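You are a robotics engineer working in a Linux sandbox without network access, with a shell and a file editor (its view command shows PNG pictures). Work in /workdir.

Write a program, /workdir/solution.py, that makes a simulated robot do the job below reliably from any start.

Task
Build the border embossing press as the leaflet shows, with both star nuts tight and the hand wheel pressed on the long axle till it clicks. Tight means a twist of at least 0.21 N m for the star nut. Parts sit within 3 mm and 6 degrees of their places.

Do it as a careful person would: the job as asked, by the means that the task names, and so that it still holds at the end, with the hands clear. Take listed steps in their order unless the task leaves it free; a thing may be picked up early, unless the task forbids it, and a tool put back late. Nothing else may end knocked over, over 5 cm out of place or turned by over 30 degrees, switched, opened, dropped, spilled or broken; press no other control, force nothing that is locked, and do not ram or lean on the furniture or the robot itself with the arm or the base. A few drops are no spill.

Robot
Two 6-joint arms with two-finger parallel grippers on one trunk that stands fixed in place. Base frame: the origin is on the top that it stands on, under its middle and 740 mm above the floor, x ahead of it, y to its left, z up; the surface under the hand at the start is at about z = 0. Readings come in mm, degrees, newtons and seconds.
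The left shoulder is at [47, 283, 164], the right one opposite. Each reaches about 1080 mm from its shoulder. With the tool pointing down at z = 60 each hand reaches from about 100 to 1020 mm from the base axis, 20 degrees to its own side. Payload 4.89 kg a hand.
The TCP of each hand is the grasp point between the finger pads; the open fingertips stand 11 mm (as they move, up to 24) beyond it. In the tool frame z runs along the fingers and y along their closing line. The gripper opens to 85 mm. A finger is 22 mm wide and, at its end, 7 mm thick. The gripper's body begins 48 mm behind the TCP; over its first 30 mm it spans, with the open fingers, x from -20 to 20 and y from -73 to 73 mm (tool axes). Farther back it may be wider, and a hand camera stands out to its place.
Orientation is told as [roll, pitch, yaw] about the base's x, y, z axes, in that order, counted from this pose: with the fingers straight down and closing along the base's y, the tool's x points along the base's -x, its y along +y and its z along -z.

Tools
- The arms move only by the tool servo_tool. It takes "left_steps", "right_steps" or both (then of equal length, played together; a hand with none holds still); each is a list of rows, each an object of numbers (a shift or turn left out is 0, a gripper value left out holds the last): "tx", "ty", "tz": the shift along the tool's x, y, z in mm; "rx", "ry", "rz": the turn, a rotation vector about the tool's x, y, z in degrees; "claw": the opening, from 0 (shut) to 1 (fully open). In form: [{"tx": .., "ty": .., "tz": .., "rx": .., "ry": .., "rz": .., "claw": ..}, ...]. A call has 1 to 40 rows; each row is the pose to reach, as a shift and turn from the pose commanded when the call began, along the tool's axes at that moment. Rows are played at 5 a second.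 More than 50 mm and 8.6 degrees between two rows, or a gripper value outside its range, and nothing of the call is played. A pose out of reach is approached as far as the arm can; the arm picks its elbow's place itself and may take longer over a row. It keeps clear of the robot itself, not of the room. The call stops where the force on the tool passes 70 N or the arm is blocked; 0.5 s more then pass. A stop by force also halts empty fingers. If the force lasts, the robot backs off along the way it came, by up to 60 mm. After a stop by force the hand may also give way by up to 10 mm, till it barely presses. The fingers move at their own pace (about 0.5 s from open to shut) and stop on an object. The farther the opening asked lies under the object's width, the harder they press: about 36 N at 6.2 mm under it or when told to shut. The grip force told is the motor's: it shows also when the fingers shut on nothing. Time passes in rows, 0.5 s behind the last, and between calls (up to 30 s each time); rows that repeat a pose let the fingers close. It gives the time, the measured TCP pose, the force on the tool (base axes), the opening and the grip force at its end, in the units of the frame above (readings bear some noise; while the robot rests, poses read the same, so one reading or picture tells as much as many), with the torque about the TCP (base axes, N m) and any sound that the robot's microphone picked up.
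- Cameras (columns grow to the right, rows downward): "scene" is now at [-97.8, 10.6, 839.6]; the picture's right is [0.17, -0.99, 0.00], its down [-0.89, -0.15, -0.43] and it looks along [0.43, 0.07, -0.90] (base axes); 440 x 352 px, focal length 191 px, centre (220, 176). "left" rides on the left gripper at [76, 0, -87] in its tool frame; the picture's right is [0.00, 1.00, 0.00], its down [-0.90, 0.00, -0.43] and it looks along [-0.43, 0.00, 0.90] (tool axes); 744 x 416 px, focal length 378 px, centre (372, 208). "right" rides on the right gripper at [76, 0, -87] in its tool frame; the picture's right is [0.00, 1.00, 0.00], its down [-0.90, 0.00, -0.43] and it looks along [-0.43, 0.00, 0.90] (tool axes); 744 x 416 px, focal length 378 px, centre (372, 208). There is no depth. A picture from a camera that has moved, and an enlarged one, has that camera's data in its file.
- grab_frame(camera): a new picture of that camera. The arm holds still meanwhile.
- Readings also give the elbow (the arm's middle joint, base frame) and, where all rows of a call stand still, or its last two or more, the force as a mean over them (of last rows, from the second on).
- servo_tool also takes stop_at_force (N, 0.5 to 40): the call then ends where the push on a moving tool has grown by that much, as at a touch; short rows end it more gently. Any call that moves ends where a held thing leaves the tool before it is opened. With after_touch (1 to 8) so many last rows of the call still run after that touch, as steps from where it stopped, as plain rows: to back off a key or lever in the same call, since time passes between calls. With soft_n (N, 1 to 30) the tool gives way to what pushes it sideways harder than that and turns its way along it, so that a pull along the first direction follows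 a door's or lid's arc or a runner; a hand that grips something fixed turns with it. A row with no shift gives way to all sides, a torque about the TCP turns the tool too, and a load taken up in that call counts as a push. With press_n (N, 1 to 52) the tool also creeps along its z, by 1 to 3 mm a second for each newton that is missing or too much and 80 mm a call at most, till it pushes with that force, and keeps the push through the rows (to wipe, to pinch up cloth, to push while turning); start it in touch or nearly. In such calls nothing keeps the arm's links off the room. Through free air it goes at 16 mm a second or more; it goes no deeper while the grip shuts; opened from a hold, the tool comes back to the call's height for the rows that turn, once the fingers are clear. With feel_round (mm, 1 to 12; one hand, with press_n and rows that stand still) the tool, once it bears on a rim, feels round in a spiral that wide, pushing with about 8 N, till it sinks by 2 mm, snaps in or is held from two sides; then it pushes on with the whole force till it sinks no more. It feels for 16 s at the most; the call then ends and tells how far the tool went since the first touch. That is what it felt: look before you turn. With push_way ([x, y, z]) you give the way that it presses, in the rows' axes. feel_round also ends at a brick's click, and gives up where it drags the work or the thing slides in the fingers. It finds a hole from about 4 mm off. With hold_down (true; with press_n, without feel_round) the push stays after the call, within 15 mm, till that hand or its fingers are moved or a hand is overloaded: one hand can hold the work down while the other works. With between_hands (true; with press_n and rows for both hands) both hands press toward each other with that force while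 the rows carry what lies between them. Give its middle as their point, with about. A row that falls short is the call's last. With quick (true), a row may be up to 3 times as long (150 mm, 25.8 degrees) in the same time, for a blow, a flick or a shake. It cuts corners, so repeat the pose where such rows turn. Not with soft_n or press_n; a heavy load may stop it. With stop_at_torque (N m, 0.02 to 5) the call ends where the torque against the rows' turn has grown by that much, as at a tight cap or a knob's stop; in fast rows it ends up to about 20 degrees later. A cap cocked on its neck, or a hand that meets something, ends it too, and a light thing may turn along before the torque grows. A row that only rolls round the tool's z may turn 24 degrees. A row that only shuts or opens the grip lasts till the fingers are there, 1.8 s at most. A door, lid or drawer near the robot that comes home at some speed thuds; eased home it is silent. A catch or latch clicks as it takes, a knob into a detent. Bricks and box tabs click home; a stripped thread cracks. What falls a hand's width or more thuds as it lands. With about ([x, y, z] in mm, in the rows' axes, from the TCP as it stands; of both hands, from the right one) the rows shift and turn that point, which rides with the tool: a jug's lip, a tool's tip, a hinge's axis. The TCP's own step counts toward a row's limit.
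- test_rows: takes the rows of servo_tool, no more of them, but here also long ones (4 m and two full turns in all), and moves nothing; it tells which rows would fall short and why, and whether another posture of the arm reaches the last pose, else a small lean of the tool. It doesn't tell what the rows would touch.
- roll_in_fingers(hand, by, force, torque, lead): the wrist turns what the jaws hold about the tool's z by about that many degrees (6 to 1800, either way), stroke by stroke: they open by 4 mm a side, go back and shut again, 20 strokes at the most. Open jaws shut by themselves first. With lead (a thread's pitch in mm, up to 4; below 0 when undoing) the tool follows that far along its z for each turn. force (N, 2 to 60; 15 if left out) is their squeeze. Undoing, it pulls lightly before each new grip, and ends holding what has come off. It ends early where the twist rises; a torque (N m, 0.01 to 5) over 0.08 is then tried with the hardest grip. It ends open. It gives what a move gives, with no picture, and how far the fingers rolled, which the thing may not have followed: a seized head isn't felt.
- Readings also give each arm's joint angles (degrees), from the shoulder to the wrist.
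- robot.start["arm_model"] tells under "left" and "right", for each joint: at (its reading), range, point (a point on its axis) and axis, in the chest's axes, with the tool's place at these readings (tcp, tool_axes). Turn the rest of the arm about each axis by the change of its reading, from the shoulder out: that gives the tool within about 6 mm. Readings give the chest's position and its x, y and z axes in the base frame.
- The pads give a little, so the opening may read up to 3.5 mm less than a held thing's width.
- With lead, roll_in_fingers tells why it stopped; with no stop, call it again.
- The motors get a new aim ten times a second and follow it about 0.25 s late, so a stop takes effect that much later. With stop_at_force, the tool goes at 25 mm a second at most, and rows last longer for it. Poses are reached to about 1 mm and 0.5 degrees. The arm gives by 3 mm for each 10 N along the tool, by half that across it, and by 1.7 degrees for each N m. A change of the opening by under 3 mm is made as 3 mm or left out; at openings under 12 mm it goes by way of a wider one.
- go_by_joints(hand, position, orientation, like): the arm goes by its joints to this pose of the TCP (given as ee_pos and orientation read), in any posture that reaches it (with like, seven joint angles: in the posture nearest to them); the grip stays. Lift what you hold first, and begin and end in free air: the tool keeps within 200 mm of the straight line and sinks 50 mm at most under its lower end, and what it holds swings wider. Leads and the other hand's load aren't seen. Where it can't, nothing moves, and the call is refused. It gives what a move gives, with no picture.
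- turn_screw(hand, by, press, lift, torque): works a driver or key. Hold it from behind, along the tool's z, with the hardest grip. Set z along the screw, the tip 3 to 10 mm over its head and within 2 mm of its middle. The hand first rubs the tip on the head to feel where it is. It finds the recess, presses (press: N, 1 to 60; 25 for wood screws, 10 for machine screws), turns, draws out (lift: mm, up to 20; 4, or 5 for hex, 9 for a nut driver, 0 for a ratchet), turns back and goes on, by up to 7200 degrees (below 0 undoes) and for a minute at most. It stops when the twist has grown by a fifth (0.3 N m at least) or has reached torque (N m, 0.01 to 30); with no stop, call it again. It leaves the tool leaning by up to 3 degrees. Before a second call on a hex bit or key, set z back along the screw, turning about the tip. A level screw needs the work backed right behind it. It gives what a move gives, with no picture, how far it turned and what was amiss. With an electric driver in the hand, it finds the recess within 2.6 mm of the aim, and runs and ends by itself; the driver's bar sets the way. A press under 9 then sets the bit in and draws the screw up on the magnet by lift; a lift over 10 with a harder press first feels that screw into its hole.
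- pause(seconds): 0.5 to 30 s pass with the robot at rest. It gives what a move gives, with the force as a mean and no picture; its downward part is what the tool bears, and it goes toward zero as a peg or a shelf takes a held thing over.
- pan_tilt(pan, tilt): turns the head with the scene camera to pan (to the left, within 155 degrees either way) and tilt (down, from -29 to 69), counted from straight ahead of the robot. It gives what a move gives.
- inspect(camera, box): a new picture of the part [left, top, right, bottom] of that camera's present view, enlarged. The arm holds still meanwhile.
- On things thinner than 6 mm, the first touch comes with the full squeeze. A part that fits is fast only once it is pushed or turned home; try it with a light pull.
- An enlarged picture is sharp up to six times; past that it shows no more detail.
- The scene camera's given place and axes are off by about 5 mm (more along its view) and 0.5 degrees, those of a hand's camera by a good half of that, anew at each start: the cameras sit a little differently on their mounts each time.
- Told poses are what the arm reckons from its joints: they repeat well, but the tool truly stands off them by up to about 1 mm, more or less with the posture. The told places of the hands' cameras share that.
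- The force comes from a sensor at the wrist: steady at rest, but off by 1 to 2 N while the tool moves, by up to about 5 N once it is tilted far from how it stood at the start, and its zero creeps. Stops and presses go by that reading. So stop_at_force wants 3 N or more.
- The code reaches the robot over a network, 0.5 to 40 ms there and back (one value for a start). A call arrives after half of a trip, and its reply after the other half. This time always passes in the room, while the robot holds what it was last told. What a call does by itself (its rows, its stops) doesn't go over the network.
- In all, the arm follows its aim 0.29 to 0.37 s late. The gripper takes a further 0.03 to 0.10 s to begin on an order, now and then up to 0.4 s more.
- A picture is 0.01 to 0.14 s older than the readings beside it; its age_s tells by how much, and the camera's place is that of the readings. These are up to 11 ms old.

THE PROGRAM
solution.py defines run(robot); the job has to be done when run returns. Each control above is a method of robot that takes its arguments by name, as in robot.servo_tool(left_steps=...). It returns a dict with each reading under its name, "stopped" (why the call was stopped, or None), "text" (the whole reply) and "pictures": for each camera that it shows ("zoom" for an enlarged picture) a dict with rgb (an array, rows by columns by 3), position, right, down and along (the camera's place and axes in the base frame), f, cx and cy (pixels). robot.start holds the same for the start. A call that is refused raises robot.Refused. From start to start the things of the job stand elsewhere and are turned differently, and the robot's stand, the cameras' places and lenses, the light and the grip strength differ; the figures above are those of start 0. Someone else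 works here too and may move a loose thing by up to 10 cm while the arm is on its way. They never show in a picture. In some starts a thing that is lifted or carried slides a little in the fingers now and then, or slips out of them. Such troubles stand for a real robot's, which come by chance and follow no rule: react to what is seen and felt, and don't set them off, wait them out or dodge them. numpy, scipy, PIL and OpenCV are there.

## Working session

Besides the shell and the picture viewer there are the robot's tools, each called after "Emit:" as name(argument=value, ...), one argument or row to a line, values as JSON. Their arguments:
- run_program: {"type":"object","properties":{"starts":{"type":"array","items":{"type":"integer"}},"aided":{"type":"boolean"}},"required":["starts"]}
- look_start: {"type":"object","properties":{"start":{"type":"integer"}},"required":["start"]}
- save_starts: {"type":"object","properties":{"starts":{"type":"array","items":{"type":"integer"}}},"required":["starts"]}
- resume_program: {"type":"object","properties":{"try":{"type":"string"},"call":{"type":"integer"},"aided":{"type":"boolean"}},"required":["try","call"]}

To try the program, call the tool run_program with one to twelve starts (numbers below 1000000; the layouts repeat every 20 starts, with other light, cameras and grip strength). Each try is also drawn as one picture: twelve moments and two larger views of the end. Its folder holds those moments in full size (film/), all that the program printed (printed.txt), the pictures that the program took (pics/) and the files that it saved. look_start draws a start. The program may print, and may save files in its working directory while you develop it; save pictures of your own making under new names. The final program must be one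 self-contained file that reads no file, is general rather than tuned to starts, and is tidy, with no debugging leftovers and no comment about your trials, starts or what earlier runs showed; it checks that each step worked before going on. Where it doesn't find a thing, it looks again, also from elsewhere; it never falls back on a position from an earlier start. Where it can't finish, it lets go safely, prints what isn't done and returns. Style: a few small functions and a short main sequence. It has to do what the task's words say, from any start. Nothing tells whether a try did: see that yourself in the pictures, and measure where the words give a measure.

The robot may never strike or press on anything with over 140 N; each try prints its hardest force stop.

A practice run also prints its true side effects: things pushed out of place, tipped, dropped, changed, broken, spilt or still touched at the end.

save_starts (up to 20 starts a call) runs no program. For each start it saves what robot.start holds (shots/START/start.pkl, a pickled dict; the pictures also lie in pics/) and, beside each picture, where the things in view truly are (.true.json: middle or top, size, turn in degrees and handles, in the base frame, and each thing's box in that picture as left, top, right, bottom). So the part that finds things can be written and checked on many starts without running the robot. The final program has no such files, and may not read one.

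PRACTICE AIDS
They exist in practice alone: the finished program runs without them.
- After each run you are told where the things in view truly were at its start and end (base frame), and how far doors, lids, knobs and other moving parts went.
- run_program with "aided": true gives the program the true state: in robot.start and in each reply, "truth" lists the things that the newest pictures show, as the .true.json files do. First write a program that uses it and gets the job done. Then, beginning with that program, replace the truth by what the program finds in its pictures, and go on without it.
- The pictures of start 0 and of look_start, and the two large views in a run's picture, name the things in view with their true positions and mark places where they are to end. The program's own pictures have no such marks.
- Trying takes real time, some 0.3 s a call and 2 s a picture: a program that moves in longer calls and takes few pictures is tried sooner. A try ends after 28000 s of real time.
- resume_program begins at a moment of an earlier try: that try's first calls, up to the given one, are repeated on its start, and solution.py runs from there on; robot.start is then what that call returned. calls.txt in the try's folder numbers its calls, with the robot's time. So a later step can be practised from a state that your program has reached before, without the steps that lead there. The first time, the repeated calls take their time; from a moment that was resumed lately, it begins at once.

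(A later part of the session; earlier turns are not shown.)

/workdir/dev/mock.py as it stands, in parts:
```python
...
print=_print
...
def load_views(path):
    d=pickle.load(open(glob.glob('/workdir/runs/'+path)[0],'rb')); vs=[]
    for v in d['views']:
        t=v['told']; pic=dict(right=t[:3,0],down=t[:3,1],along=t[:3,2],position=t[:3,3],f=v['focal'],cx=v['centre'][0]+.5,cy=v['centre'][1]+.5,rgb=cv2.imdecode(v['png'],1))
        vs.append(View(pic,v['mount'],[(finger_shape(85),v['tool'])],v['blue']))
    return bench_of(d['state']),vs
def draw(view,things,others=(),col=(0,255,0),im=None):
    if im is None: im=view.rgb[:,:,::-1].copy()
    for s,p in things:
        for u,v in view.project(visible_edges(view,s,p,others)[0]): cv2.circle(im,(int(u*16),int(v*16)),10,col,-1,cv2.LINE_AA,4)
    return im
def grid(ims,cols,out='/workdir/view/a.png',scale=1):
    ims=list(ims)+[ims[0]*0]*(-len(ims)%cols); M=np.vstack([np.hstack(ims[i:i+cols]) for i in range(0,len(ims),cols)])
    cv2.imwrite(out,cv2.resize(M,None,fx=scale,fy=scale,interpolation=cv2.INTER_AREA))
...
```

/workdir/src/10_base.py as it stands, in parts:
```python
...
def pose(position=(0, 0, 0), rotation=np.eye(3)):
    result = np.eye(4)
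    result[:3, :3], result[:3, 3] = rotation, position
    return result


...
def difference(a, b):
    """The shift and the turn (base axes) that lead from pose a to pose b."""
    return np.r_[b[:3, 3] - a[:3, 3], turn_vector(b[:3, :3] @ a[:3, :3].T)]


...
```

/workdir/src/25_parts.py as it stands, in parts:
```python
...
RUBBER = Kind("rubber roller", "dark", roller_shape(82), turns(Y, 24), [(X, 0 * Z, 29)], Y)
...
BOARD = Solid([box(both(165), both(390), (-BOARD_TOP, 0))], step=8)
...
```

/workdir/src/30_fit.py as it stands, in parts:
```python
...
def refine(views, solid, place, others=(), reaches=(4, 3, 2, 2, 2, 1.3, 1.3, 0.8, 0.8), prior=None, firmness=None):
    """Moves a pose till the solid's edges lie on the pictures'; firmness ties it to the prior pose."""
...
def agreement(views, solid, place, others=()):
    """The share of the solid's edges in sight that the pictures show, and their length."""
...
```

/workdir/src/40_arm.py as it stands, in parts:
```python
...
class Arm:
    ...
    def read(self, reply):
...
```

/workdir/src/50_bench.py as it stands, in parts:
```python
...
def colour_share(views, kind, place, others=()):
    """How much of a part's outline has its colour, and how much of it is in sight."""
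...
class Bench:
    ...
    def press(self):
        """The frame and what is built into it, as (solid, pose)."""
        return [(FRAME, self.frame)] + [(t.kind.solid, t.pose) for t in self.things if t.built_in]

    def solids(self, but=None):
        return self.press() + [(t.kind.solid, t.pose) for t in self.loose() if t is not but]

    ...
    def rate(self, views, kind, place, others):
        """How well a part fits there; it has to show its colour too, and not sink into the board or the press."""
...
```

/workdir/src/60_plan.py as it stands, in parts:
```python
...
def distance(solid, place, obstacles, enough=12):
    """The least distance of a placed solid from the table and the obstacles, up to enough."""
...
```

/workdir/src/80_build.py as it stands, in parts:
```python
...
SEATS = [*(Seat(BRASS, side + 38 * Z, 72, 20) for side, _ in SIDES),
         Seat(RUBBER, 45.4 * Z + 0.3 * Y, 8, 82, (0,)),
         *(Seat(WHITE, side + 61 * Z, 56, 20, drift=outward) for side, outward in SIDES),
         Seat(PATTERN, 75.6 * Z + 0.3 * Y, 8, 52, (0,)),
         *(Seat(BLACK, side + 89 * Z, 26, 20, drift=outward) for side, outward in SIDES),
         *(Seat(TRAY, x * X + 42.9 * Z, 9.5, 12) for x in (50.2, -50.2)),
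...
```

```bash
cd /workdir && cat src/60_plan.py src/70_shop.py
```

```text
# ---------------------------------------------------------------- planning grasps and routes

# hold is the tool's pose in the part's axes; tool is where the part is taken, goal where it is to go.
Grasp = collections.namedtuple("Grasp", "hold width cost")
Plan = collections.namedtuple("Plan", "arm grasp tool goal opening", defaults=[None, None])
APPROACH = 50


def distance(solid, place, obstacles, enough=12):
    """The least distance of a placed solid from the table and the obstacles, up to enough."""
    corners = apply(place, solid.corners)
    least = min(enough, corners[:, 2].min())
    low, high = corners.min(axis=0) - enough, corners.max(axis=0) + enough
    for other, where in obstacles:
        theirs = apply(where, other.corners)
        if np.all(theirs.min(axis=0) < high) and np.all(theirs.max(axis=0) > low):
            between = inv(where) @ place
            least = min(least, other.nearest(apply(between, solid.edges()[0]), least),
                        solid.nearest(apply(inv(between), other.edges()[0]), least))
    return least


def lies_on(upper, lower):
    """Whether lifting one part would lift another."""
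    def apart(height):
        return distance(lower.kind.solid, shifted(lower.pose, height * Z), [(upper.kind.solid, upper.pose)])

    return min(apart(height) for height in (5, 10, 20)) < min(apart(0), 0) - 1.5


def room(arm, tool, gap, obstacles, enough=12):
    """How far the hand and wrist keep from everything; negative where the arm can't take that pose."""
    _, _, wrist, slack = arm.posture(tool)
    if slack < 0:
        return slack
    least = min([wrist[:, 2].min()] + [solid.clearance(apply(inv(place), wrist)).min() for solid, place in obstacles
                                       if solid.radius > 100]) - 55
    return least if least < 0 else distance(hand_shape(round(gap)), tool, obstacles, min(least, enough))


def space_at(arm, tool, gap, obstacles, load):
    """How far the hand and its load, given as (solid, pose in the tool's axes), keep from everything."""
    hand = room(arm, tool, gap, obstacles)
    return min(hand, distance(load[0], tool @ load[1], obstacles)) if load and hand > 0 else hand


def detours(arm, start, end):
    """Sorts of ways between two poses, the most direct first; each sort has its stops for rising heights."""
    def lifted(tool, height):
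        return shifted(tool, max(0, height - tool[2, 3]) * Z)

    def outward(tool):
        away = (tool[:3, 3] - arm.foot) * (1, 1, 0)
        return shifted(tool, max(0, 330 - np.linalg.norm(away)) * unit(unit(away) + 0.3 * X))

    hub = pose((420, (start[1, 3] + end[1, 3]) / 2, 0), tool_axes(-Z, (arm.yaw(start) + arm.yaw(end)) / 2))
    for between, heights in itertools.product(([start, end], [outward(start), outward(end)], [start, hub, end],
                                               [outward(start), hub, outward(end)]),
                                              ((0, 80, 120, 170, 220), (290, 360))):
        yield [[start, between[0]] + [lifted(tool, height) for tool in between] + [between[-1], end] for height in heights]


def clear_ways(arm, start, end, space):
    """Lists of poses from start to end along which the space never gets tighter than it was, or than a margin."""
    def clear(legs, margin):
        best = space(start)
        for tool in (tool for leg in legs for tool in arm.line(*leg, 15)):
            here = space(tool)
            if here < min(best, margin) - 1:
                return False
            best = max(best, here)
        return True

    seen = set()
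    for margin, sort in itertools.product((12, 3), detours(arm, start, end)) if space(end) > 0 else ():
        for stops in sort:
            legs = [(a, b) for a, b in zip(stops, stops[1:]) if abs(difference(a, b)).max() > 0.01]
            if np.array(legs).tobytes() in seen:
                break
            if clear(legs, min(margin, space(end))):
                seen.add(np.array(legs).tobytes())
                yield [tool for leg in legs for tool in arm.line(*leg) + [leg[1]]] or [end]
                break


def route(arm, end, gap, obstacles, onward=()):
    """Poses that lead the hand and its load clear of everything to a pose, or None.

    The poses in onward have to be in reach from there.
    """
    load = arm.held and (arm.held.kind.solid, inv(arm.hold))
    ways = clear_ways(arm, arm.aim, end, lambda tool: space_at(arm, tool, gap, obstacles, load))
    return next((poses for poses in itertools.islice(ways, 4) if arm.reaches(poses + list(onward))), None)


@functools.cache
def contacts(kind, index):
    """Points of the two faces that the pads touch in one of a part's grips."""
    line, middle, width = kind.grips[index]
    plane = np.mgrid[-34:34:0.7, -34:34:0.7].reshape(2, -1).T @ swing(Z, line).T[:2] + middle
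    faces = [plane + side * (width / 2 - 0.5) * line for side in both(1)]
    return [face[kind.solid.clearance(face) < 0] for face in faces]


@functools.cache
def grasps(kind, index, lean):
    """Ways to take a part in one of its grips, with the tool turned by lean about the closing line."""
    line, middle, width = kind.grips[index]
    pointing = turn(lean * line) @ (X if abs(line[2]) > 0.5 else -Z)
    across, found = np.cross(line, pointing), []
    for depth, aside in itertools.product(range(-8, 13, 2), (0, -4, 4, -8, 8)):
        tip = middle + depth * pointing + aside * across
        covered = min(np.sum((abs((face - tip) @ across) < 10) & (abs((face - tip) @ pointing + 14) < 13))
                      for face in contacts(kind, index))
        found.append((covered, tip, abs(aside)))
    most, result = max(covered for covered, _, _ in found), []
    for (covered, tip, aside), side in itertools.product(found, both(1)):
        hold = pose(tip - fingertip(width) * pointing, np.column_stack([side * across, side * line, pointing]))
        if covered > 0.3 * most:
            result.append(Grasp(hold, width, 20 * (1 - covered / most) + 0.5 * aside + 3 * index))
    return result


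def cheapest(options, rate):
    """Yields options, given as (cost, option), by rising cost.

    rate(option) is called only as needed; it gives a further cost and the completed option, or None.
    """
    queue = [(cost, i, option, False) for i, (cost, option) in enumerate(options)]
    heapq.heapify(queue)
    while queue:
        cost, i, option, rated = heapq.heappop(queue)
        if rated:
            yield option
        elif rating := rate(option):
            heapq.heappush(queue, (cost + rating[0], i, rating[1], True))


def awkwardness(arm, tool):
    """A cost for a leaning tool, a cramped arm and a reach across to the other side."""
    posture = arm.posture(tool)
    return (angle(tool[:3, 2], -Z) ** 2 / 150 + abs(posture.twist) / 60 + max(0, 40 - posture.slack) / 4
            + max(0, 10 - posture.slack) + max(0, -arm.sign * tool[1, 3]) / 15)


def tightness(space):
    return 3 * max(0, 3.5 - space) ** 2


def backed(tool, by):
    return shifted(tool, -by * tool[:3, 2])


def rate_pick(plan, kind, obstacles, clutter):
    """The cost of how closely the hand passes things as it takes a part, and the plan with its opening."""
    arm, (hold, width, _), aloft = plan.arm, plan.grasp, pose(500 * Z)
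    shut = min(room(arm, shifted(plan.tool, up * Z), width, obstacles, 4) for up in (0, APPROACH))
    if shut > 1 and distance(hand_shape(round(width + 5)), aloft @ hold, [(kind.solid, aloft)]) > 1.5:
        for spare in (16, 9):
            space = min(room(arm, backed(plan.tool, by), width + spare, obstacles, shut) for by in (0, 15, APPROACH))
            if space > 1:
                brushing = max(0, 5 - distance(hand_shape(round(width + spare)), shifted(plan.tool, 5 * Z), clutter, 5))
                return tightness(space) + (16 - spare) / 2 + 2 * brushing, plan._replace(opening=width + spare)
    return None


def room_to_release(arm, tool, width, obstacles):
    return min(room(arm, backed(tool, by), width + spare, obstacles, 4) for by, spare in ((0, 0), (0, 8), (30, 8)))


def picks(arms, thing, indices, leans):
    """All the ways of both arms to take a part that aren't far out of the question, as (cost, plan)."""
    kind = thing.kind
    for alike, index, lean in itertools.product(kind.alike, indices, leans):
        place = thing.pose @ alike
        for grasp in grasps(kind, index, lean):
            tool = place @ grasp.hold
            if tool[2, 2] < -0.4 and abs(tool[2, 1]) < 0.6:
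                failures = sum(abs(tool[:3, 1] @ old[:3, 1]) > 0.9 and tool[:3, 2] @ old[:3, 2] > 0.98
                               and np.linalg.norm(tool[:3, 3] - old[:3, 3]) < 30 for old in thing.tried)
                yield from ((grasp.cost + 12 * failures, Plan(arm, grasp, tool)) for arm in arms)


def fitting_plans(arms, bench, thing, seat):
    """Plans that take a part from where it lies straight to its seat, the best first."""
    kind, obstacles = thing.kind, bench.obstacles(thing)
    goals = [bench.frame @ pose(seat.middle, spin) for spin in (turns(Z, 8) if kind is NUT else [np.eye(3)])]

    def rate(plan):
        arm, (hold, width, _) = plan.arm, plan.grasp
        goal = min(goals, key=lambda goal: awkwardness(arm, goal @ hold))
        pick = rate_pick(plan._replace(goal=goal), kind, obstacles, bench.clutter)
        if pick and (space := room_to_release(arm, goal @ hold, width, obstacles)) > 1:
            return pick[0] + tightness(space) + awkwardness(arm, plan.tool) + awkwardness(arm, goal @ hold), pick[1]
        return None

    return cheapest([(cost + rough_cost(plan), plan) for cost, plan in picks(arms, thing, [0], seat.leans)
                     if kind is not NUT or abs(plan.grasp.hold[1, 3]) < 1], rate)


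def rough_cost(plan):
    return (angle(plan.tool[:3, 2], -Z) ** 2 + angle(plan.grasp.hold[:3, 2], -Z) ** 2) / 150


def righting_cost(arm, place, obstacles):
    """How awkward it is to come at a part from its top, where it lies on its side."""
    if abs(place[2, 2]) > 0.5:
        return 0
    pointing = -unit(place[:3, 2] + Z)
    line = unit(np.cross(pointing, Z))
    tool = backed(pose(place[:3, 3], np.column_stack([np.cross(line, pointing), line, pointing])), 40)
    return awkwardness(arm, tool) + 50 * (room(arm, tool, 50, obstacles, 1) < 0)


def resting_place(arm, bench, kind, grasp, up, obstacles):
    """A pose on a free part of the board where this grasp can set a part down with that side up, or None."""
    level = swing(up, Z)
    height = BOARD_TOP - (kind.solid.corners @ level.T)[:, 2].min()
    goals = [pose((*spot, height), turn(yaw * Z) @ level) for spot in bench.free_spots(arm, kind)
             for yaw in range(0, 360, 30)]
    goals.sort(key=lambda goal: awkwardness(arm, goal @ grasp.hold) + righting_cost(arm, goal, obstacles))
    return next((goal for goal in goals[:16] if room_to_release(arm, goal @ grasp.hold, grasp.width, obstacles) > 1.5),
                None)


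def staging_plans(arms, bench, thing):
    """Plans that set a part down in the open: first those that leave it more upright, then those that don't."""
    kind, obstacles = thing.kind, bench.obstacles(thing)
    tipped = min(angle((thing.pose @ alike)[:3, 2], Z) for alike in kind.alike)
    ups = [alike[:3, :3] @ up for up in resting_ups(kind) for alike in kind.alike if up[2] < 0.99]

    def rate(option):
        plan, up = option
        pick = rate_pick(plan, kind, obstacles, bench.clutter)
        if pick and (goal := resting_place(plan.arm, bench, kind, plan.grasp, up, obstacles)) is not None:
            space = room_to_release(plan.arm, goal @ plan.grasp.hold, plan.grasp.width, obstacles)
            return pick[0] + tightness(space) + awkwardness(plan.arm, plan.tool), pick[1]._replace(goal=goal)
        return None

    takes = list(picks(arms, thing, range(len(kind.grips)), range(0, 360, 15)))
    for group in ([Z] + [up for up in ups if angle(up, Z) < tipped - 45],
                  [up for up in ups if abs(angle(up, Z) - tipped) <= 45]):
        yield from cheapest([(cost + (angle(plan.tool[:3, 2], -Z) ** 2 + lean ** 2) / 150 + angle(up, Z), (plan, up))
                             for cost, plan in takes for up in group
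                             if (lean := angle(plan.grasp.hold[:3, 2], -up)) < 65], rate)
# ---------------------------------------------------------------- getting about and looking

class Workshop:
    """Both arms at the bench."""

    def __init__(self, robot):
        self.arms = [Arm(robot, "left"), Arm(robot, "right")]
        self.bench = None

    def other(self, arm):
        return self.arms[arm is self.arms[0]]

    def nearer(self, point):
        return min(self.arms, key=lambda arm: np.linalg.norm(arm.foot - point))

    def obstacles(self, but=None):
        return self.bench.obstacles(but) if self.bench else []

    def try_going(self, arm, tool, gap=None, onward=()):
        """Takes the hand and what it holds to a pose by a clear route; tells whether it got there."""
        poses = route(arm, tool, max(arm.gap, gap or 0), self.obstacles(arm.held), onward)
        if poses:
            arm.travel(poses, gap)
        return bool(poses) and arm.settle(tool, slack=2)

    def go(self, arm, tool):
        if not self.try_going(arm, tool):
            raise Trouble(f"the {arm.side} hand has no clear way to {tool[:3, 3].round()}")

    def go_to_any(self, arm, tools):
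        """Takes an empty hand to the first of the poses that has plenty of room; tells whether there is one."""
        return any(room(arm, tool, FULL_GAP, self.obstacles(), 25) >= 25 and self.try_going(arm, tool, FULL_GAP)
                   for tool in tools)

    def park(self, arm):
        rests = [pose((x, arm.sign * y, z), TOOL_DOWN) for x, y, z in ((400, 500, 340), (380, 440, 400))]
        if all(abs(difference(arm.pose, rest)).max() > 10 for rest in rests) and not self.go_to_any(arm, rests):
            raise Trouble(f"the {arm.side} hand can't get out of the way")

    def overview(self, points, height=440, yaw=0):
        """Wide views from above of the points, each by the nearer arm."""
        views = []
        for arm in self.arms:
            for point in (np.array(point, float) for point in points if self.nearer(point) is arm):
                self.park(self.other(arm))
                if self.go_to_any(arm, [looking(point, height, slant, yaw + more)
                                        for slant in (0, 15) for more in (0, 90 * arm.sign, -90 * arm.sign)]):
                    views.append(arm.view())
                    views[-1].arm = arm
        return views

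    def close_views(self, middle, half, but=None, count=2, distance=290):
        """Enlarged views of a point, from different sides."""
        points, blinds, views = middle + circle(half / 4, sides=6), self.bench.solids(but) + self.bench.fixed, []
        for arm in (self.nearer(middle), self.other(self.nearer(middle))):
            tools = [(awkwardness(arm, tool) + abs(slant - 30) / 5 + 20 * hidden_share(points, eye_of(tool), blinds), tool)
                     for slant, yaw in itertools.product((25, 40, 10), range(-150, 181, 30))
                     for tool in [looking(middle, distance, slant, yaw)]]
            while len(views) < count:
                self.park(self.other(arm))
                if not self.go_to_any(arm, [tool for _, tool in sorted(tools, key=lambda option: option[0]) if all(
                        angle(eye_of(tool) - middle, view.eye - middle) > 38 for view in views)]):
                    break
                views.append(arm.view(middle, half))
        return views

    def find_bench(self):
        """Finds the board, the leaflet and the frame in wide views, and returns those."""
        views = []
        for x, ys, yaw in ((370, (420, 170), 0), (300, (300, 60), 0), (430, (360, 110), 20)):
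            views += self.overview([(x, side * y, 0) for side in both(1) for y in ys], 470, yaw)
            for arm in {view.arm for view in views}:
                arm.blue[:] = board_colour([view for view in views if view.arm is arm])
            try:
                self.bench = Bench(views, self.arms)
                return views
            except Trouble as trouble:
                print(f"Looking again: {trouble}.")
        raise Trouble("the board with the frame and the leaflet wasn't found")

    def calibrate(self):
        """Finds how each hand's camera sits on its mount, and the frame's exact pose."""
        middle, frames = self.bench.frame[:3, 3] + 50 * Z, []
        for arm in self.arms:
            self.park(self.other(arm))
            views = [arm.view(middle, 110) for slant, yaw in ((35, 75), (0, 0), (40, 0), (35, -75))
                     if self.go_to_any(arm, [looking(middle, 330, slant, yaw * part) for part in (1, 0.7)])]
            if len(views) < 2:
                raise Trouble(f"the {arm.side} hand can't look at the frame")
            arm.mount[:], frame = calibrate(views, self.bench.frame)
            frames.append(frame)
            note("mount", arm.side, len(views), difference(np.eye(4), arm.mount), "frame", difference(np.eye(4), frame))
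        self.bench.frame = nudged(frames[0], difference(*frames) / 2)

    def survey(self):
        views = self.find_bench()
        self.calibrate()
        views += self.overview(self.board_points(), 400)
        self.collect(views)
        self.bench.find_clutter(views)
        self.find_missing()

    def board_points(self, spread=1.0):
        return apply(self.bench.board, [(spread * 75 * (-1) ** i - 20, spread * y, 0)
                                        for i, y in enumerate(np.linspace(-330, 330, 6))])

    def collect(self, views, margin=120):
        """Adds the missing parts that wide views show, after a closer look where they leave doubt."""
        bench = self.bench
        dump(views)
        bench.forget_gone(views)
        sightings = bench.sightings(views, margin)
        while sum(bench.adopt(sighting.match, 0.66) for sighting in sightings) and bench.missing():
            sightings = bench.sightings(views, margin)
        for middle, kinds, match in sightings[:8]:
            kinds = [kind for kind in kinds if kind in bench.missing()]
            if kinds:
                note("doubt", middle, [k.name for k in kinds], match.quality)
                views = self.close_views(middle, max(kind.solid.radius for kind in kinds) + 35)
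                bench.adopt(bench.identify(views, kinds, middle), 0.58)

    def search_around(self, near):
        self.collect(self.overview([(*near[:2] + by, 0) for by in circle(70, sides=3)[:, :2]], 400), 300)

    def search_press(self, near):
        views = self.close_views(self.bench.frame[:3, 3] + 50 * Z, 130, count=5, distance=330)
        dump(views)
        for kind in self.bench.missing():
            self.bench.search_press(views, kind, near)

    def find_missing(self, near=None):
        """Looks for parts that aren't accounted for: around a point, then ever more widely."""
        middle = self.bench.frame[:3, 3]
        searches = [lambda: self.collect(self.overview(self.board_points(), 440, 25), 200),
                    lambda: self.search_press(middle if near is None else near),
                    lambda: self.collect(self.overview(self.board_points(1.6), 470, -25), 500)]
        if near is not None:
            if np.linalg.norm((near - middle)[:2]) < 130:
                searches.insert(0, searches.pop(1))
            searches.insert(0, lambda: self.search_around(near))
        for one in searches:
            if self.bench.missing():
                note("missing", [k.name for k in self.bench.missing()])
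                one()

    def examine(self, thing):
        """Looks closely at a loose part, updates its pose and its neighbours', and returns the views."""
        bench = self.bench
        views = self.close_views(thing.pose[:3, 3], thing.kind.solid.radius + 35, thing)
        for one in bench.neighbours(thing, 30) + [thing]:
            shown = [view for view in views if view.shows(one.pose[:3, 3], 30)]
            match = bench.identify(shown, [one.kind], one.pose[:3, 3], one) if len(shown) == len(views) else NO_MATCH
            note("examined", one.kind.name, len(shown), match.quality, match.quality and difference(one.pose, match.pose)[:3])
            if match.quality > 0.55:
                one.pose = match.pose
        keep(views, [(thing.kind.solid, thing.pose)], bench.solids(thing))
        if match.quality <= 0.55:
            self.lose(thing, thing.pose[:3, 3])
            raise Trouble(f"the {thing.kind.name} was not where it had been")
        return views

    def lose(self, thing, near):
        self.bench.things.remove(thing)
        self.find_missing(near)
```

```bash
cd /workdir && cat src/80_build.py
```

```text
# ---------------------------------------------------------------- building

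class Seat(NamedTuple):
    """A part's place in the press and how it gets there, in the frame's axes."""
    kind: Kind
    middle: np.ndarray
    depth: float                             # over how many mm it is guided
    run_up: float                            # from how far before that it is brought in
    leans: tuple = (0, -15, 15, -30, 30)     # how the tool may lean
    way: np.ndarray = -Z                     # the way it goes in
    short: float = 0                         # how far before its place it has to be screwed or pressed
    drift: np.ndarray = 0 * Z                # the side of its guides that it should keep to


PITCH, THREAD = 1.25, 7.8      # of the studs, and how far a nut is screwed down
SNUG, TIGHT = 0.35, 0.45       # N m on the nuts
SIDES = [(side * (STUD[1] + 0.3) * Y, side * Y) for side in (1, -1)]
SEATS = [*(Seat(BRASS, side + 38 * Z, 72, 20) for side, _ in SIDES),
         Seat(RUBBER, 45.4 * Z + 0.3 * Y, 8, 82, (0,)),
         *(Seat(WHITE, side + 61 * Z, 56, 20, drift=outward) for side, outward in SIDES),
         Seat(PATTERN, 75.6 * Z + 0.3 * Y, 8, 52, (0,)),
         *(Seat(BLACK, side + 89 * Z, 26, 20, drift=outward) for side, outward in SIDES),
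         *(Seat(TRAY, x * X + 42.9 * Z, 9.5, 12) for x in (50.2, -50.2)),
         Seat(PLATE, 106.5 * Z, 20, 12, (0,)),
         *(Seat(NUT, stud + 118.5 * Z, 12, 12, (0,), short=THREAD) for stud in (STUD, -STUD)),
         Seat(WHEEL, 45.4 * Z - 77 * Y, 16, 12, (30, 45, 60), way=Y, short=1.3)]


class Builder(Workshop):
    """Takes the parts and builds them in."""

    def seat_pose(self, seat):
        return self.bench.frame @ pose(seat.middle)

    def take(self, plans, thing, views):
        """Picks a part up by the first plan that is in reach, and returns that plan."""
        for plan in itertools.islice(plans, 30):
            self.park(self.other(plan.arm))
            thing.tried.append(plan.tool)
            if self.try_going(plan.arm, backed(plan.tool, APPROACH), plan.opening + 10, [plan.tool]):
                self.close_on(plan, thing, self.aim_at(plan, thing, views))
                return plan
            thing.tried.pop()
        return None

    def aim_at(self, plan, thing, views):
        """The tool pose for the grasp, by a last look from just over the part."""
        kind, others, planned = thing.kind, self.bench.solids(thing), plan.tool @ inv(plan.grasp.hold)
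        view = plan.arm.view(planned[:3, 3], kind.solid.radius + 12)
        place = refine([view] + views, kind.solid, planned, others, (3, 2, 1.3, 0.8, 0.8))
        place = refine([view], kind.solid, place, others, (2, 2, 1.3, 0.8, 0.8), place, 2 * np.eye(6))
        thing.pose = kind.spun_like(place, planned) if kind in ROLLERS else place
        note("hover", plan.arm.side, plan.grasp.width, plan.grasp.hold[:3, 3], turn_vector(plan.tool[:3, :3] @ TOOL_DOWN).round(), plan.opening, difference(planned, thing.pose), agreement([view], kind.solid, place, others))
        keep([view], [(kind.solid, place)], others)
        if agreement([view], kind.solid, place, others)[0] < 0.5:
            raise Trouble(f"the {kind.name} has moved")
        return thing.pose @ plan.grasp.hold

    def close_on(self, plan, thing, tool):
        arm = plan.arm
        arm.play([backed(tool, APPROACH)] * 2, plan.opening)
        arm.move(tool, step=5, stop_at_force=10)
        note("down", difference(tool, arm.pose), arm.force, arm.stopped)
        arrived = np.linalg.norm(difference(tool, arm.pose)[:3]) < 3.5
        if arrived:
            arm.grip(plan.grasp.width - 2)
            arm.grip(0)
        note("shut", arm.gap, arm.force)
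        if not arrived or abs(arm.gap + 1.5 - plan.grasp.width) > 4:
            arm.grip(plan.opening)
            arm.move(backed(tool, APPROACH), step=10)
            raise Trouble(f"the fingers missed the {thing.kind.name}")
        arm.held, arm.hold = thing, inv(thing.pose) @ arm.pose
        if not arm.shift(APPROACH * Z, 5, stop_at_force=25):
            self.release(arm)
            raise Trouble(f"the {thing.kind.name} doesn't come free")

    def release(self, arm):
        thing = arm.held
        thing.pose, arm.held = arm.part_pose(), None
        arm.grip(arm.gap + 9)
        arm.play([backed(arm.aim, by) for by in (5, 20, 50, 80)])

    def resting_places(self, arm):
        """Poses in which the held part could be laid on a free part of the board; last, where it came from."""
        kind, obstacles = arm.held.kind, self.obstacles(arm.held)
        ups = [alike[:3, :3] @ up for up in resting_ups(kind) for alike in kind.alike]
        for up in sorted(ups, key=lambda up: angle(up, Z) + 2 * angle(up, -arm.hold[:3, 2]))[:4]:
            if (goal := resting_place(arm, self.bench, kind, Grasp(arm.hold, arm.gap, 0), up, obstacles)) is not None:
                yield goal
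        yield arm.held.pose

    def put_down(self, arm, wanted=()):
        """Takes the held part over the first resting place in reach, lowers it till it touches, and lets go."""
        for goal in itertools.chain(wanted, self.resting_places(arm)):
            if self.try_going(arm, shifted(goal, 30 * Z) @ arm.hold):
                break
        arm.shift(-(apply(arm.part_pose(), arm.held.kind.solid.corners)[:, 2].min() + 10) * Z, 4, stop_at_force=4)
        note("set down", difference(goal, arm.part_pose()), arm.force)
        self.release(arm)

    def relay(self, thing, views):
        """Lays a part down afresh, in the open and more upright; tells whether it could be taken."""
        plan = self.take(staging_plans(self.arms, self.bench, thing), thing, views)
        if plan:
            self.put_down(plan.arm, [plan.goal])
        return bool(plan)

    def choose(self, seat):
        if not self.bench.loose(seat.kind):
            self.find_missing()
        if not self.bench.loose(seat.kind):
            raise Trouble(f"no {seat.kind.name} is to be seen")
        return min(self.bench.loose(seat.kind), key=lambda thing: 150 * len(thing.tried)
                   + np.linalg.norm(difference(thing.pose, self.seat_pose(seat))[:3]))

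    def fetch(self, seat):
        """Picks up a part so that it can go into the seat, and returns the plan; None if it sits there already."""
        for _ in range(6):
            thing = self.choose(seat)
            views = self.examine(thing)
            if seat.kind is not WHEEL and self.check(thing, seat):
                return None
            neighbours = self.bench.neighbours(thing, 30)
            on_top = [other for other in neighbours if lies_on(other, thing)]
            if any(self.relay(other, self.examine(other)) for other in on_top):
                continue
            if plan := self.take(fitting_plans(self.arms, self.bench, thing, seat), thing, views):
                return plan
            if not self.relay(thing, views) and not any(self.relay(other, self.examine(other)) for other in neighbours):
                thing.tried.append(thing.pose)
                break
        raise Trouble(f"the {seat.kind.name} can't be taken as it lies")

    def watch(self, arm, place):
        """Brings the free hand's camera to where it sees the held part across the other camera's line of sight."""
        helper, tool, middle, options = self.other(arm), place @ arm.hold, place[:3, 3], []
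        points = apply(place, 1.02 * arm.held.kind.solid.edges()[0][::9])
        blinds = self.bench.solids(arm.held) + [(hand_shape(round(arm.gap)), tool)]
        for slant, yaw in itertools.product((60, 45), range(-150, 151, 15)):
            look = looking(middle, 320, slant, yaw)
            options.append((awkwardness(helper, look) + (60 - slant) / 2 + 8 * helper.sign * np.sin(np.radians(yaw))
                            + 20 * max(0, unit(eye_of(look) - middle) @ unit(eye_of(tool) - middle) - 0.3)
                            + 30 * hidden_share(points, eye_of(look), blinds), look))
        self.go_to_any(helper, [look for _, look in sorted(options, key=lambda option: option[0])[:20]])

    def sight(self, arm, thing, guess):
        """Where a part near the press is, seen by both hands' cameras with the frame as their common reference."""
        kind, frame, others = thing.kind, self.bench.frame, self.bench.solids(thing)
        views = [one.view(guess[:3, 3], max(60, kind.solid.radius)) for one in (arm, self.other(arm))]
        views[1].hand.append((hand_shape(round(arm.gap)), arm.pose))
        for view in views:
            seen = refine([view], FRAME, frame, others[1:] + [(kind.solid, guess)], (3, 2, 2, 1.3, 0.8, 0.8),
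                          frame, np.diag([1] * 3 + [3] * 3))
            note("  frame", difference(frame, seen), agreement([view], FRAME, seen, others[1:] + [(kind.solid, guess)]))
            view.shift = frame @ inv(seen)
        place = track(views, kind, guess, arm.pose[:3, :3], others)
        note("  part", difference(guess, place), [agreement([v], kind.solid, place, others) for v in views])
        keep(views, [(FRAME, frame), (kind.solid, place)], others)
        return place

    def measure(self, arm):
        """Finds out how the part sits in the fingers."""
        arm.feel()
        arm.hold = inv(self.sight(arm, arm.held, arm.part_pose())) @ arm.pose

    def line_up(self, arm, goal, way):
        """Moves the held part to a pose, checking by sight."""
        kind = arm.held.kind
        for _ in range(4):
            goal = kind.spun_like(goal, arm.part_pose())
            nose = (kind.solid.corners @ goal[:3, :3].T @ way).max() * (way @ goal[:3, :3])
            error = difference(arm.part_pose(), goal)
            moved = abs(error).max() < 4 or arm.move(goal @ arm.hold, step=10, stop_at_force=8)
            if not (moved and arm.settle(goal @ arm.hold, apply(inv(arm.hold), nose))):
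                return False
            note("  error", error, difference(arm.part_pose(), goal))
            if abs(error).max() < 1.5:
                break
            self.measure(arm)
        return True

    def slide_in(self, arm, goal, way, drift):
        """Slides the held part to its goal, feeling for the way where it hangs; tells whether it is there."""
        def left():
            return difference(arm.part_pose(), goal)[:3] @ way

        def sinks(aside=0):
            arm.shift((left() + 3) * way + aside, 5, stop_at_force=6)
            note("in", aside, difference(goal, arm.part_pose()), arm.force)
            return left() < 1.3

        if sinks(drift):
            return True
        self.measure(arm)
        push = {"press_n": 8, "push_way": (way @ arm.aim[:3, :3]).tolist()}
        if left() >= 1.3:
            arm.play([arm.aim] * 2, feel_round=2.5, **push)
        if sinks():
            return True
        for aside in sorted(circle(1.8, axis=way, sides=4), key=lambda aside: -aside @ drift):
            middle = shifted(arm.aim, difference(arm.part_pose(), goal)[:3] - left() * way)
            arm.play([shifted(middle, -aside)] * 2, **push)
            arm.play([shifted(middle, by - 3 * way) for by in (-aside, aside)])
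            if sinks():
                return True
        return False

    def insert(self, arm, goal, seat):
        """Carries the held part to its seat and slides it in: a nut up to its thread, the wheel up to its catch."""
        way, drift = (self.bench.frame[:3, :3] @ vector for vector in (seat.way, seat.drift))
        entry = shifted(goal, -(seat.depth + 5) * way)
        outside = shifted(entry, -seat.run_up * way)
        self.go(arm, outside @ arm.hold)
        self.watch(arm, entry)
        for _ in range(2):
            self.measure(arm)
            final = seat.kind.spun_like(goal, arm.part_pose()) @ arm.hold
            if room_to_release(arm, final, arm.gap + 1.5, self.obstacles(arm.held)) < -0.5:
                raise Trouble(f"the {seat.kind.name} has shifted in the fingers")
            if self.line_up(arm, entry, way) and self.slide_in(arm, shifted(goal, -seat.short * way), way, drift):
                return
            arm.shift(difference(arm.part_pose(), outside)[:3] @ way * way, 5, stop_at_force=30)
        raise Trouble(f"the {seat.kind.name} doesn't go into its place")

    def screw_down(self, arm, goal):
        """Runs the nut down its stud till the twist is reached, setting the hand upright now and then."""
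        upright = pose(goal[:3, 3], swing(arm.pose[:3, 2], -Z) @ arm.pose[:3, :3])
        upright = shifted(upright, arm.hold[2, 3] * Z + (1, 1, 0) * (arm.part_pose() - goal)[:3, 3])
        turns_done, snug = 0, False
        while not snug and turns_done < THREAD / PITCH + 4:
            turns_done += max(0.5, arm.roll(720, force=15, torque=SNUG, lead=PITCH) / 360)
            snug = "torque" in (arm.stopped or "")
            note("rolled", turns_done, difference(upright, arm.pose), arm.stopped)
            arm.move(shifted(upright, max(0, THREAD - PITCH * turns_done) * Z), stop_at_force=15)
        if snug and turns_done < THREAD / PITCH - 2:
            arm.roll(-360 * min(5, turns_done + 1), force=30, lead=-PITCH)
            arm.shift(30 * Z, 5, stop_at_force=25)
            raise Trouble("the star nut has jammed on its stud")
        for _ in range(3 if snug else 0):
            arm.roll(40, force=15, torque=TIGHT, lead=PITCH)
            arm.move(upright, stop_at_force=15)
        self.release(arm)
        if not snug:
            raise Trouble("the star nut doesn't take hold on its stud")

    def press_on(self, arm, way):
        """Pushes the wheel on, harder and harder, till it clicks; then eases off and lets go."""
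        def clicked():
            return "snap" in arm.sounds or "click" in arm.sounds

        rest = arm.force
        for _ in range(12):
            if not clicked() and (rest - arm.force) @ way < 45:
                arm.shift(2 * way)
                note("press", arm.force, arm.sounds)
        for _ in range(12):
            if (rest - arm.force) @ way > 4:
                arm.shift(-1.2 * way)
        if not clicked():
            arm.shift(-35 * way, 5, stop_at_force=30)
            raise Trouble("the hand wheel doesn't click")
        self.release(arm)

    def check(self, thing, seat):
        """Counts a part as built in if it is seen in its seat; tells whether it is."""
        seats = [thing.kind.spun_like(self.seat_pose(seat) @ alike, thing.pose) for alike in thing.kind.alike]
        errors = [(difference(place, thing.pose), place) for place in seats]
        error, place = min(errors, key=lambda pair: np.linalg.norm(pair[0]))
        thing.built_in = np.linalg.norm(error[:3]) < 2.2 and np.linalg.norm(error[3:]) < 4.5
        note("check", thing.kind.name, error, thing.built_in) if abs(error).max() < 30 else None
        return thing.built_in

    def install(self, seat):
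        plan = self.fetch(seat)
        if plan is None:
            return
        arm, thing = plan.arm, plan.arm.held
        arm.sounds = ""
        self.insert(arm, plan.goal, seat)
        if seat.kind is NUT:
            self.screw_down(arm, plan.goal)
        elif seat.kind is WHEEL:
            self.press_on(arm, self.bench.frame[:3, :3] @ seat.way)
        else:
            self.release(arm)
        thing.pose = self.sight(arm, thing, seat.kind.spun_like(plan.goal, thing.pose))
        if not self.check(thing, seat):
            self.examine(thing)
            if not self.check(thing, seat):
                raise Trouble(f"the {seat.kind.name} doesn't sit right")

    def free_hands(self):
        """Puts away what the hands hold, and looks for what has fallen out of them."""
        for arm in self.arms:
            if arm.held and arm.gap >= 5:
                self.put_down(arm)
            elif arm.held:
                thing, near, arm.held = arm.held, arm.part_pose()[:3, 3], None
                self.bench.things.remove(thing)
                arm.shift(max(0, 200 - arm.pose[2, 3]) * Z, 5, stop_at_force=15)
                self.find_missing(near)


def attempt(action, refusal, tries):
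    """Carries out an action, if need be several times; tells whether it succeeded."""
    for _ in range(tries):
        try:
            action()
            return True
        except (Trouble, refusal) as trouble:
            print(f"Hitch: {trouble}.")
    return False


def run(robot):
    robot = Counted(robot)  # dev
    builder, to_do = Builder(robot), list(SEATS)
    resume(builder, to_do)  # dev

    def next_step():
        builder.free_hands()
        builder.install(to_do[0])

    if builder.bench or attempt(builder.survey, robot.Refused, 2):
        while to_do and attempt(next_step, robot.Refused, 7):
            to_do.pop(0)
            save(builder, len(SEATS) - len(to_do))  # dev
        attempt(builder.free_hands, robot.Refused, 3)
    for arm in (arm for arm in builder.arms if not arm.held):
        attempt(functools.partial(builder.park, arm), robot.Refused, 2)
    print("Not done: " + ", ".join(seat.kind.name for seat in to_do) if to_do else "The press is built.")
```

```bash
cd /workdir && cat dev/lg.sh; ls runs | grep 029; for s in 41 46 52 48 20; do echo "== $s"; grep -E "DROP|PRINT|found|missing|doubt|examined" runs/029_start$s/log.txt | awk '/DROP/{f=1} f' | head -24 | cut -c1-170; ls runs/029_start$s/views* | tr '\n' ' '; echo; done
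```

```text
#!/bin/bash
# lg.sh run [from [to]]: the log without the routine lines
f=$(ls -d /workdir/runs/$1*/ | head -1)log.txt
awk -v a=${2:-0} -v b=${3:-99999} '{n=substr($1,2)+0; if(n>=a&&n<=b) print}' $f | grep -vE "${X:-  frame |  part |  error }" | sed -E 's/; the commanded pose.*//; s/, / /g; s/\.0\b//g; s/# test_rows (left|right).*\(row [0-9]+: ([^;]*).*/# test \1 \2/' | cut -c1-${W:-190} | uniq -c -f1 | sed -E 's/^ +1 //; s/^ +([0-9]+) /\1x /'
029_start20
029_start24
029_start39
029_start41
029_start43
029_start46
029_start48
029_start52
== 41
[175] DROP rubber roller [0.7, 0.0, 85.7]
[176] PRINT Hitch: the rubber roller has slipped out of the fingers.
[177] missing ['rubber roller']
[190] missing ['rubber roller']
[203] missing ['rubber roller']
[223] doubt [647.4, -566.0, 20.0] ['rubber roller'] 0
[228] missing ['rubber roller']
[248] doubt [732.7, 367.5, 21.4] ['rubber roller'] 0.41
[255] doubt [626.7, 567.3, 21.7] ['rubber roller'] 0.42
[261] doubt [733.7, -455.7, 20.0] ['rubber roller'] 0.4
[268] doubt [616.5, 650.5, 21.6] ['rubber roller'] 0.41
[273] doubt [174.0, 198.0, 20.0] ['rubber roller'] 0
[279] doubt [105.8, -336.9, 20.0] ['rubber roller'] 0
[286] doubt [97.7, -334.3, 20.0] ['rubber roller'] 0
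[292] doubt [670.0, -496.2, 20.0] ['rubber roller'] 0
[297] missing ['rubber roller']
[317] doubt [647.1, -566.0, 20.0] ['rubber roller'] 0
[322] missing ['rubber roller']
[333] missing ['rubber roller']
[353] doubt [732.9, 370.1, 21.1] ['rubber roller'] 0.46
[360] doubt [617.0, 692.0, 18.0] ['rubber roller'] 0.42
[365] doubt [108.6, -337.8, 20.0] ['rubber roller'] 0
[370] doubt [98.7, -334.7, 20.0] ['rubber roller'] 0
[376] doubt [669.9, -496.3, 20.0] ['rubber roller'] 0
runs/029_start41/views_190.pkl runs/029_start41/views_203.pkl runs/029_start41/views_223.pkl runs/029_start41/views_248.pkl runs/029_start41/views_317.pkl runs/029_start41/views_333.pkl runs/029_start41/views_353.pkl runs/029_start41/views_418.pkl runs/029_start41/views_434.pkl runs/029_start41/views_454.pkl runs/029_start41/views_518.pkl runs/029_start41/views_534.pkl runs/029_start41/views_554.pkl runs/029_start41/views_622.pkl runs/029_start41/views_638.pkl runs/029_start41/views_658.pkl runs/029_start41/views_66.pkl runs/029_start41/views_723.pkl runs/029_start41/views_739.pkl runs/029_start41/views_759.pkl runs/029_start41/views_824.pkl runs/029_start41/views_840.pkl runs/029_start41/views_860.pkl 
== 46
[179] DROP rubber roller [0.8, 0.1, 139.9]
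[180] PRINT Hitch: the rubber roller has slipped out of the fingers.
[181] missing ['rubber roller']
[192] missing ['rubber roller']
[205] missing ['rubber roller']
[225] doubt [719.3, -494.1, 21.8] ['rubber roller'] 0.41
[230] missing ['rubber roller']
[250] doubt [681.7, 718.7, 23.6] ['rubber roller'] 0.49
[257] doubt [666.0, 697.5, 22.1] ['rubber roller'] 0.43
[262] doubt [784.0, 423.5, 19.4] ['rubber roller'] 0.4
[267] doubt [677.4, 617.7, 19.1] ['rubber roller'] 0.41
[272] doubt [667.5, 744.0, 12.7] ['rubber roller'] 0.42
[277] doubt [88.5, -275.6, 20.0] ['rubber roller'] 0
[283] doubt [780.2, -414.3, 20.0] ['rubber roller'] 0
[288] doubt [630.1, 615.5, 20.0] ['rubber roller'] 0
[294] missing ['rubber roller']
[314] doubt [697.3, -519.1, 20.0] ['rubber roller'] 0
[319] missing ['rubber roller']
[330] missing ['rubber roller']
[350] doubt [680.1, 714.4, 28.3] ['rubber roller'] 0.47
[357] doubt [690.2, 693.9, 15.9] ['rubber roller'] 0.45
[362] doubt [635.9, 624.2, 14.1] ['rubber roller'] 0.44
[368] doubt [636.0, 624.2, 13.9] ['rubber roller'] 0.44
[374] doubt [779.0, 421.6, 20.0] ['rubber roller'] 0
runs/029_start46/views_192.pkl runs/029_start46/views_205.pkl runs/029_start46/views_225.pkl runs/029_start46/views_250.pkl runs/029_start46/views_314.pkl runs/029_start46/views_330.pkl runs/029_start46/views_350.pkl runs/029_start46/views_415.pkl runs/029_start46/views_431.pkl runs/029_start46/views_451.pkl runs/029_start46/views_519.pkl runs/029_start46/views_535.pkl runs/029_start46/views_555.pkl runs/029_start46/views_616.pkl runs/029_start46/views_632.pkl runs/029_start46/views_652.pkl runs/029_start46/views_66.pkl runs/029_start46/views_717.pkl runs/029_start46/views_733.pkl runs/029_start46/views_753.pkl runs/029_start46/views_821.pkl runs/029_start46/views_837.pkl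 runs/029_start46/views_857.pkl 
== 52
[165] DROP rubber roller [0.9, 0.4, 113.4]
[166] PRINT Hitch: the rubber roller has slipped out of the fingers.
[167] missing ['rubber roller']
[180] missing ['rubber roller']
[193] missing ['rubber roller']
[213] doubt [721.7, -491.9, 27.3] ['rubber roller'] 0.46
[218] missing ['rubber roller']
[238] doubt [636.4, 739.7, 15.1] ['rubber roller'] 0.48
[246] doubt [676.4, 616.0, 19.6] ['rubber roller'] 0.44
[251] doubt [778.1, 428.1, 20.0] ['rubber roller'] 0
[256] doubt [718.6, -449.4, 20.0] ['rubber roller'] 0
[261] doubt [779.0, -424.5, 20.0] ['rubber roller'] 0
[266] doubt [604.0, 623.4, 20.0] ['rubber roller'] 0
[272] doubt [639.9, 670.2, 20.0] ['rubber roller'] 0
[277] doubt [594.8, 692.9, 20.0] ['rubber roller'] 0
[283] missing ['rubber roller']
[304] doubt [721.2, -495.6, 21.3] ['rubber roller'] 0.44
[309] missing ['rubber roller']
[320] missing ['rubber roller']
[340] doubt [691.3, 693.3, 30.2] ['rubber roller'] 0.5
[347] doubt [781.7, 419.8, 22.0] ['rubber roller'] 0.46
[352] doubt [632.5, 728.4, 31.8] ['rubber roller'] 0.47
[357] doubt [636.5, 742.7, 11.5] ['rubber roller'] 0.47
[362] doubt [87.8, -283.5, 20.0] ['rubber roller'] 0
runs/029_start52/views_180.pkl runs/029_start52/views_193.pkl runs/029_start52/views_213.pkl runs/029_start52/views_238.pkl runs/029_start52/views_304.pkl runs/029_start52/views_320.pkl runs/029_start52/views_340.pkl runs/029_start52/views_404.pkl runs/029_start52/views_420.pkl runs/029_start52/views_440.pkl runs/029_start52/views_505.pkl runs/029_start52/views_521.pkl runs/029_start52/views_541.pkl runs/029_start52/views_607.pkl runs/029_start52/views_623.pkl runs/029_start52/views_643.pkl runs/029_start52/views_66.pkl runs/029_start52/views_709.pkl runs/029_start52/views_728.pkl runs/029_start52/views_748.pkl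 runs/029_start52/views_810.pkl runs/029_start52/views_826.pkl runs/029_start52/views_846.pkl 
== 48
[162] DROP rubber roller [-0.1, 0.0, 103.0]
[163] PRINT Hitch: the rubber roller has slipped out of the fingers.
[164] missing ['rubber roller']
[176] missing ['rubber roller']
[187] found rubber roller 0.7 [405.1, 150.1, 54.4] [-1.0, 55.0, 0.0]
[193] examined rubber roller 2 0 0
[193] missing ['rubber roller']
[202] missing ['rubber roller']
[213] missing ['rubber roller']
[233] missing ['rubber roller']
[255] doubt [475.0, 738.8, 13.8] ['rubber roller'] 0.53
[263] doubt [638.9, 843.8, 14.6] ['rubber roller'] 0.49
[268] doubt [673.1, 807.9, 42.3] ['rubber roller'] 0.46
[273] doubt [636.5, 841.5, 17.1] ['rubber roller'] 0.45
[278] doubt [782.5, 521.4, 21.3] ['rubber roller'] 0.42
[283] doubt [717.5, -347.6, 20.0] ['rubber roller'] 0
[288] doubt [777.1, -318.2, 20.0] ['rubber roller'] 0
[293] doubt [627.6, 713.7, 20.0] ['rubber roller'] 0
[299] PRINT Hitch: the rubber roller was not where it had been.
[299] missing ['rubber roller']
[319] doubt [714.5, -394.4, 24.6] ['rubber roller'] 0.44
[324] missing ['rubber roller']
[335] found rubber roller 0.71 [405.2, 150.3, 54.1] [-0.0, 7.0, 0.0]
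[341] examined rubber roller 2 0 0
runs/029_start48/views_176.pkl runs/029_start48/views_187.pkl runs/029_start48/views_202.pkl runs/029_start48/views_213.pkl runs/029_start48/views_233.pkl runs/029_start48/views_255.pkl runs/029_start48/views_319.pkl runs/029_start48/views_335.pkl runs/029_start48/views_350.pkl runs/029_start48/views_361.pkl runs/029_start48/views_376.pkl runs/029_start48/views_387.pkl runs/029_start48/views_402.pkl runs/029_start48/views_413.pkl runs/029_start48/views_433.pkl runs/029_start48/views_458.pkl runs/029_start48/views_522.pkl runs/029_start48/views_547.pkl runs/029_start48/views_562.pkl runs/029_start48/views_573.pkl runs/029_start48/views_593.pkl runs/029_start48/views_631.pkl runs/029_start48/views_66.pkl runs/029_start48/views_695.pkl runs/029_start48/views_717.pkl runs/029_start48/views_732.pkl runs/029_start48/views_743.pkl runs/029_start48/views_763.pkl runs/029_start48/views_785.pkl 
== 20
[232] DROP white block [-66.0, -196.2, 191.3]
[233] PRINT Hitch: the white block has slipped out of the fingers.
[234] missing ['white block']
[243] found white block 0.87 [282.7, -161.1, 24.9] [-0.0, -0.0, 65.0]
[249] examined white block 2 0.89 [-0.2, 0.3, -2.0]
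[292] examined pattern roller 2 0.74 [0.5, 0.3, -0.6]
[308] DROP pattern roller [-1.1, 0.1, 116.4]
[309] PRINT Hitch: the pattern roller has slipped out of the fingers.
[310] missing ['pattern roller']
[323] missing ['pattern roller']
[336] missing ['pattern roller']
[356] missing ['pattern roller']
[378] missing ['pattern roller']
[400] missing ['pattern roller']
[413] missing ['pattern roller']
[433] PRINT Hitch: no pattern roller is to be seen.
[433] missing ['pattern roller']
[455] missing ['pattern roller']
[468] missing ['pattern roller']
[488] PRINT Hitch: no pattern roller is to be seen.
[488] missing ['pattern roller']
[510] missing ['pattern roller']
[523] missing ['pattern roller']
[543] PRINT Hitch: no pattern roller is to be seen.
runs/029_start20/views_243.pkl runs/029_start20/views_323.pkl runs/029_start20/views_336.pkl runs/029_start20/views_356.pkl runs/029_start20/views_378.pkl runs/029_start20/views_400.pkl runs/029_start20/views_413.pkl runs/029_start20/views_433.pkl runs/029_start20/views_455.pkl runs/029_start20/views_468.pkl runs/029_start20/views_488.pkl runs/029_start20/views_510.pkl runs/029_start20/views_523.pkl runs/029_start20/views_543.pkl runs/029_start20/views_565.pkl runs/029_start20/views_578.pkl runs/029_start20/views_598.pkl runs/029_start20/views_620.pkl runs/029_start20/views_633.pkl runs/029_start20/views_653.pkl runs/029_start20/views_66.pkl runs/029_start20/views_675.pkl runs/029_start20/views_688.pkl runs/029_start20/views_708.pkl 
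```

```bash
cd /workdir && cat > dev/t_a.py <<'E'
exec(open('/workdir/dev/mock.py').read())
b,vs=load_views('029_start41/views_203.pkl')
seat=b.frame@pose(SEATS[2].middle)
print(b.frame[:3,3],[(t.kind.name,t.built_in) for t in b.things if t.built_in])
ims=[]
for v in vs:
    p=refine(vs,RUBBER.solid,seat,b.solids())
    print(agreement([v],RUBBER.solid,p,b.solids()),colour_share([v],RUBBER,p,b.solids()),difference(seat,p))
    ims.append(v.rgb[:,:,::-1]); ims.append(draw(v,[(RUBBER.solid,p)],b.solids()))
print(b.rate(vs,RUBBER,p,b.solids()).quality, distance(RUBBER.solid,p,[(BOARD,b.board)]+b.press()))
grid(ims[:6],2)
E
OMP_NUM_THREADS=1 python3 dev/t_a.py
```

```text
[354.9   0.8   9.2] [('brass block', np.True_), ('brass block', np.True_)]
(np.float64(0.721695858256173), np.float64(280.046036675262)) (np.float64(0.6), np.int64(5)) [-0.3  0.3 -0.1 -0.4 -3.3 -0. ]
(np.float64(0.6753084743821429), np.float64(277.70154675511327)) (np.float64(0.0), np.int64(2)) [-0.3  0.3 -0.1 -0.4 -3.3 -0. ]
(np.float64(0.731439388513333), np.float64(351.48787677743235)) (np.float64(0.09615384615384616), np.int64(104)) [-0.3  0.3 -0.1 -0.4 -3.3 -0. ]
0 -0.4694349870293788
```

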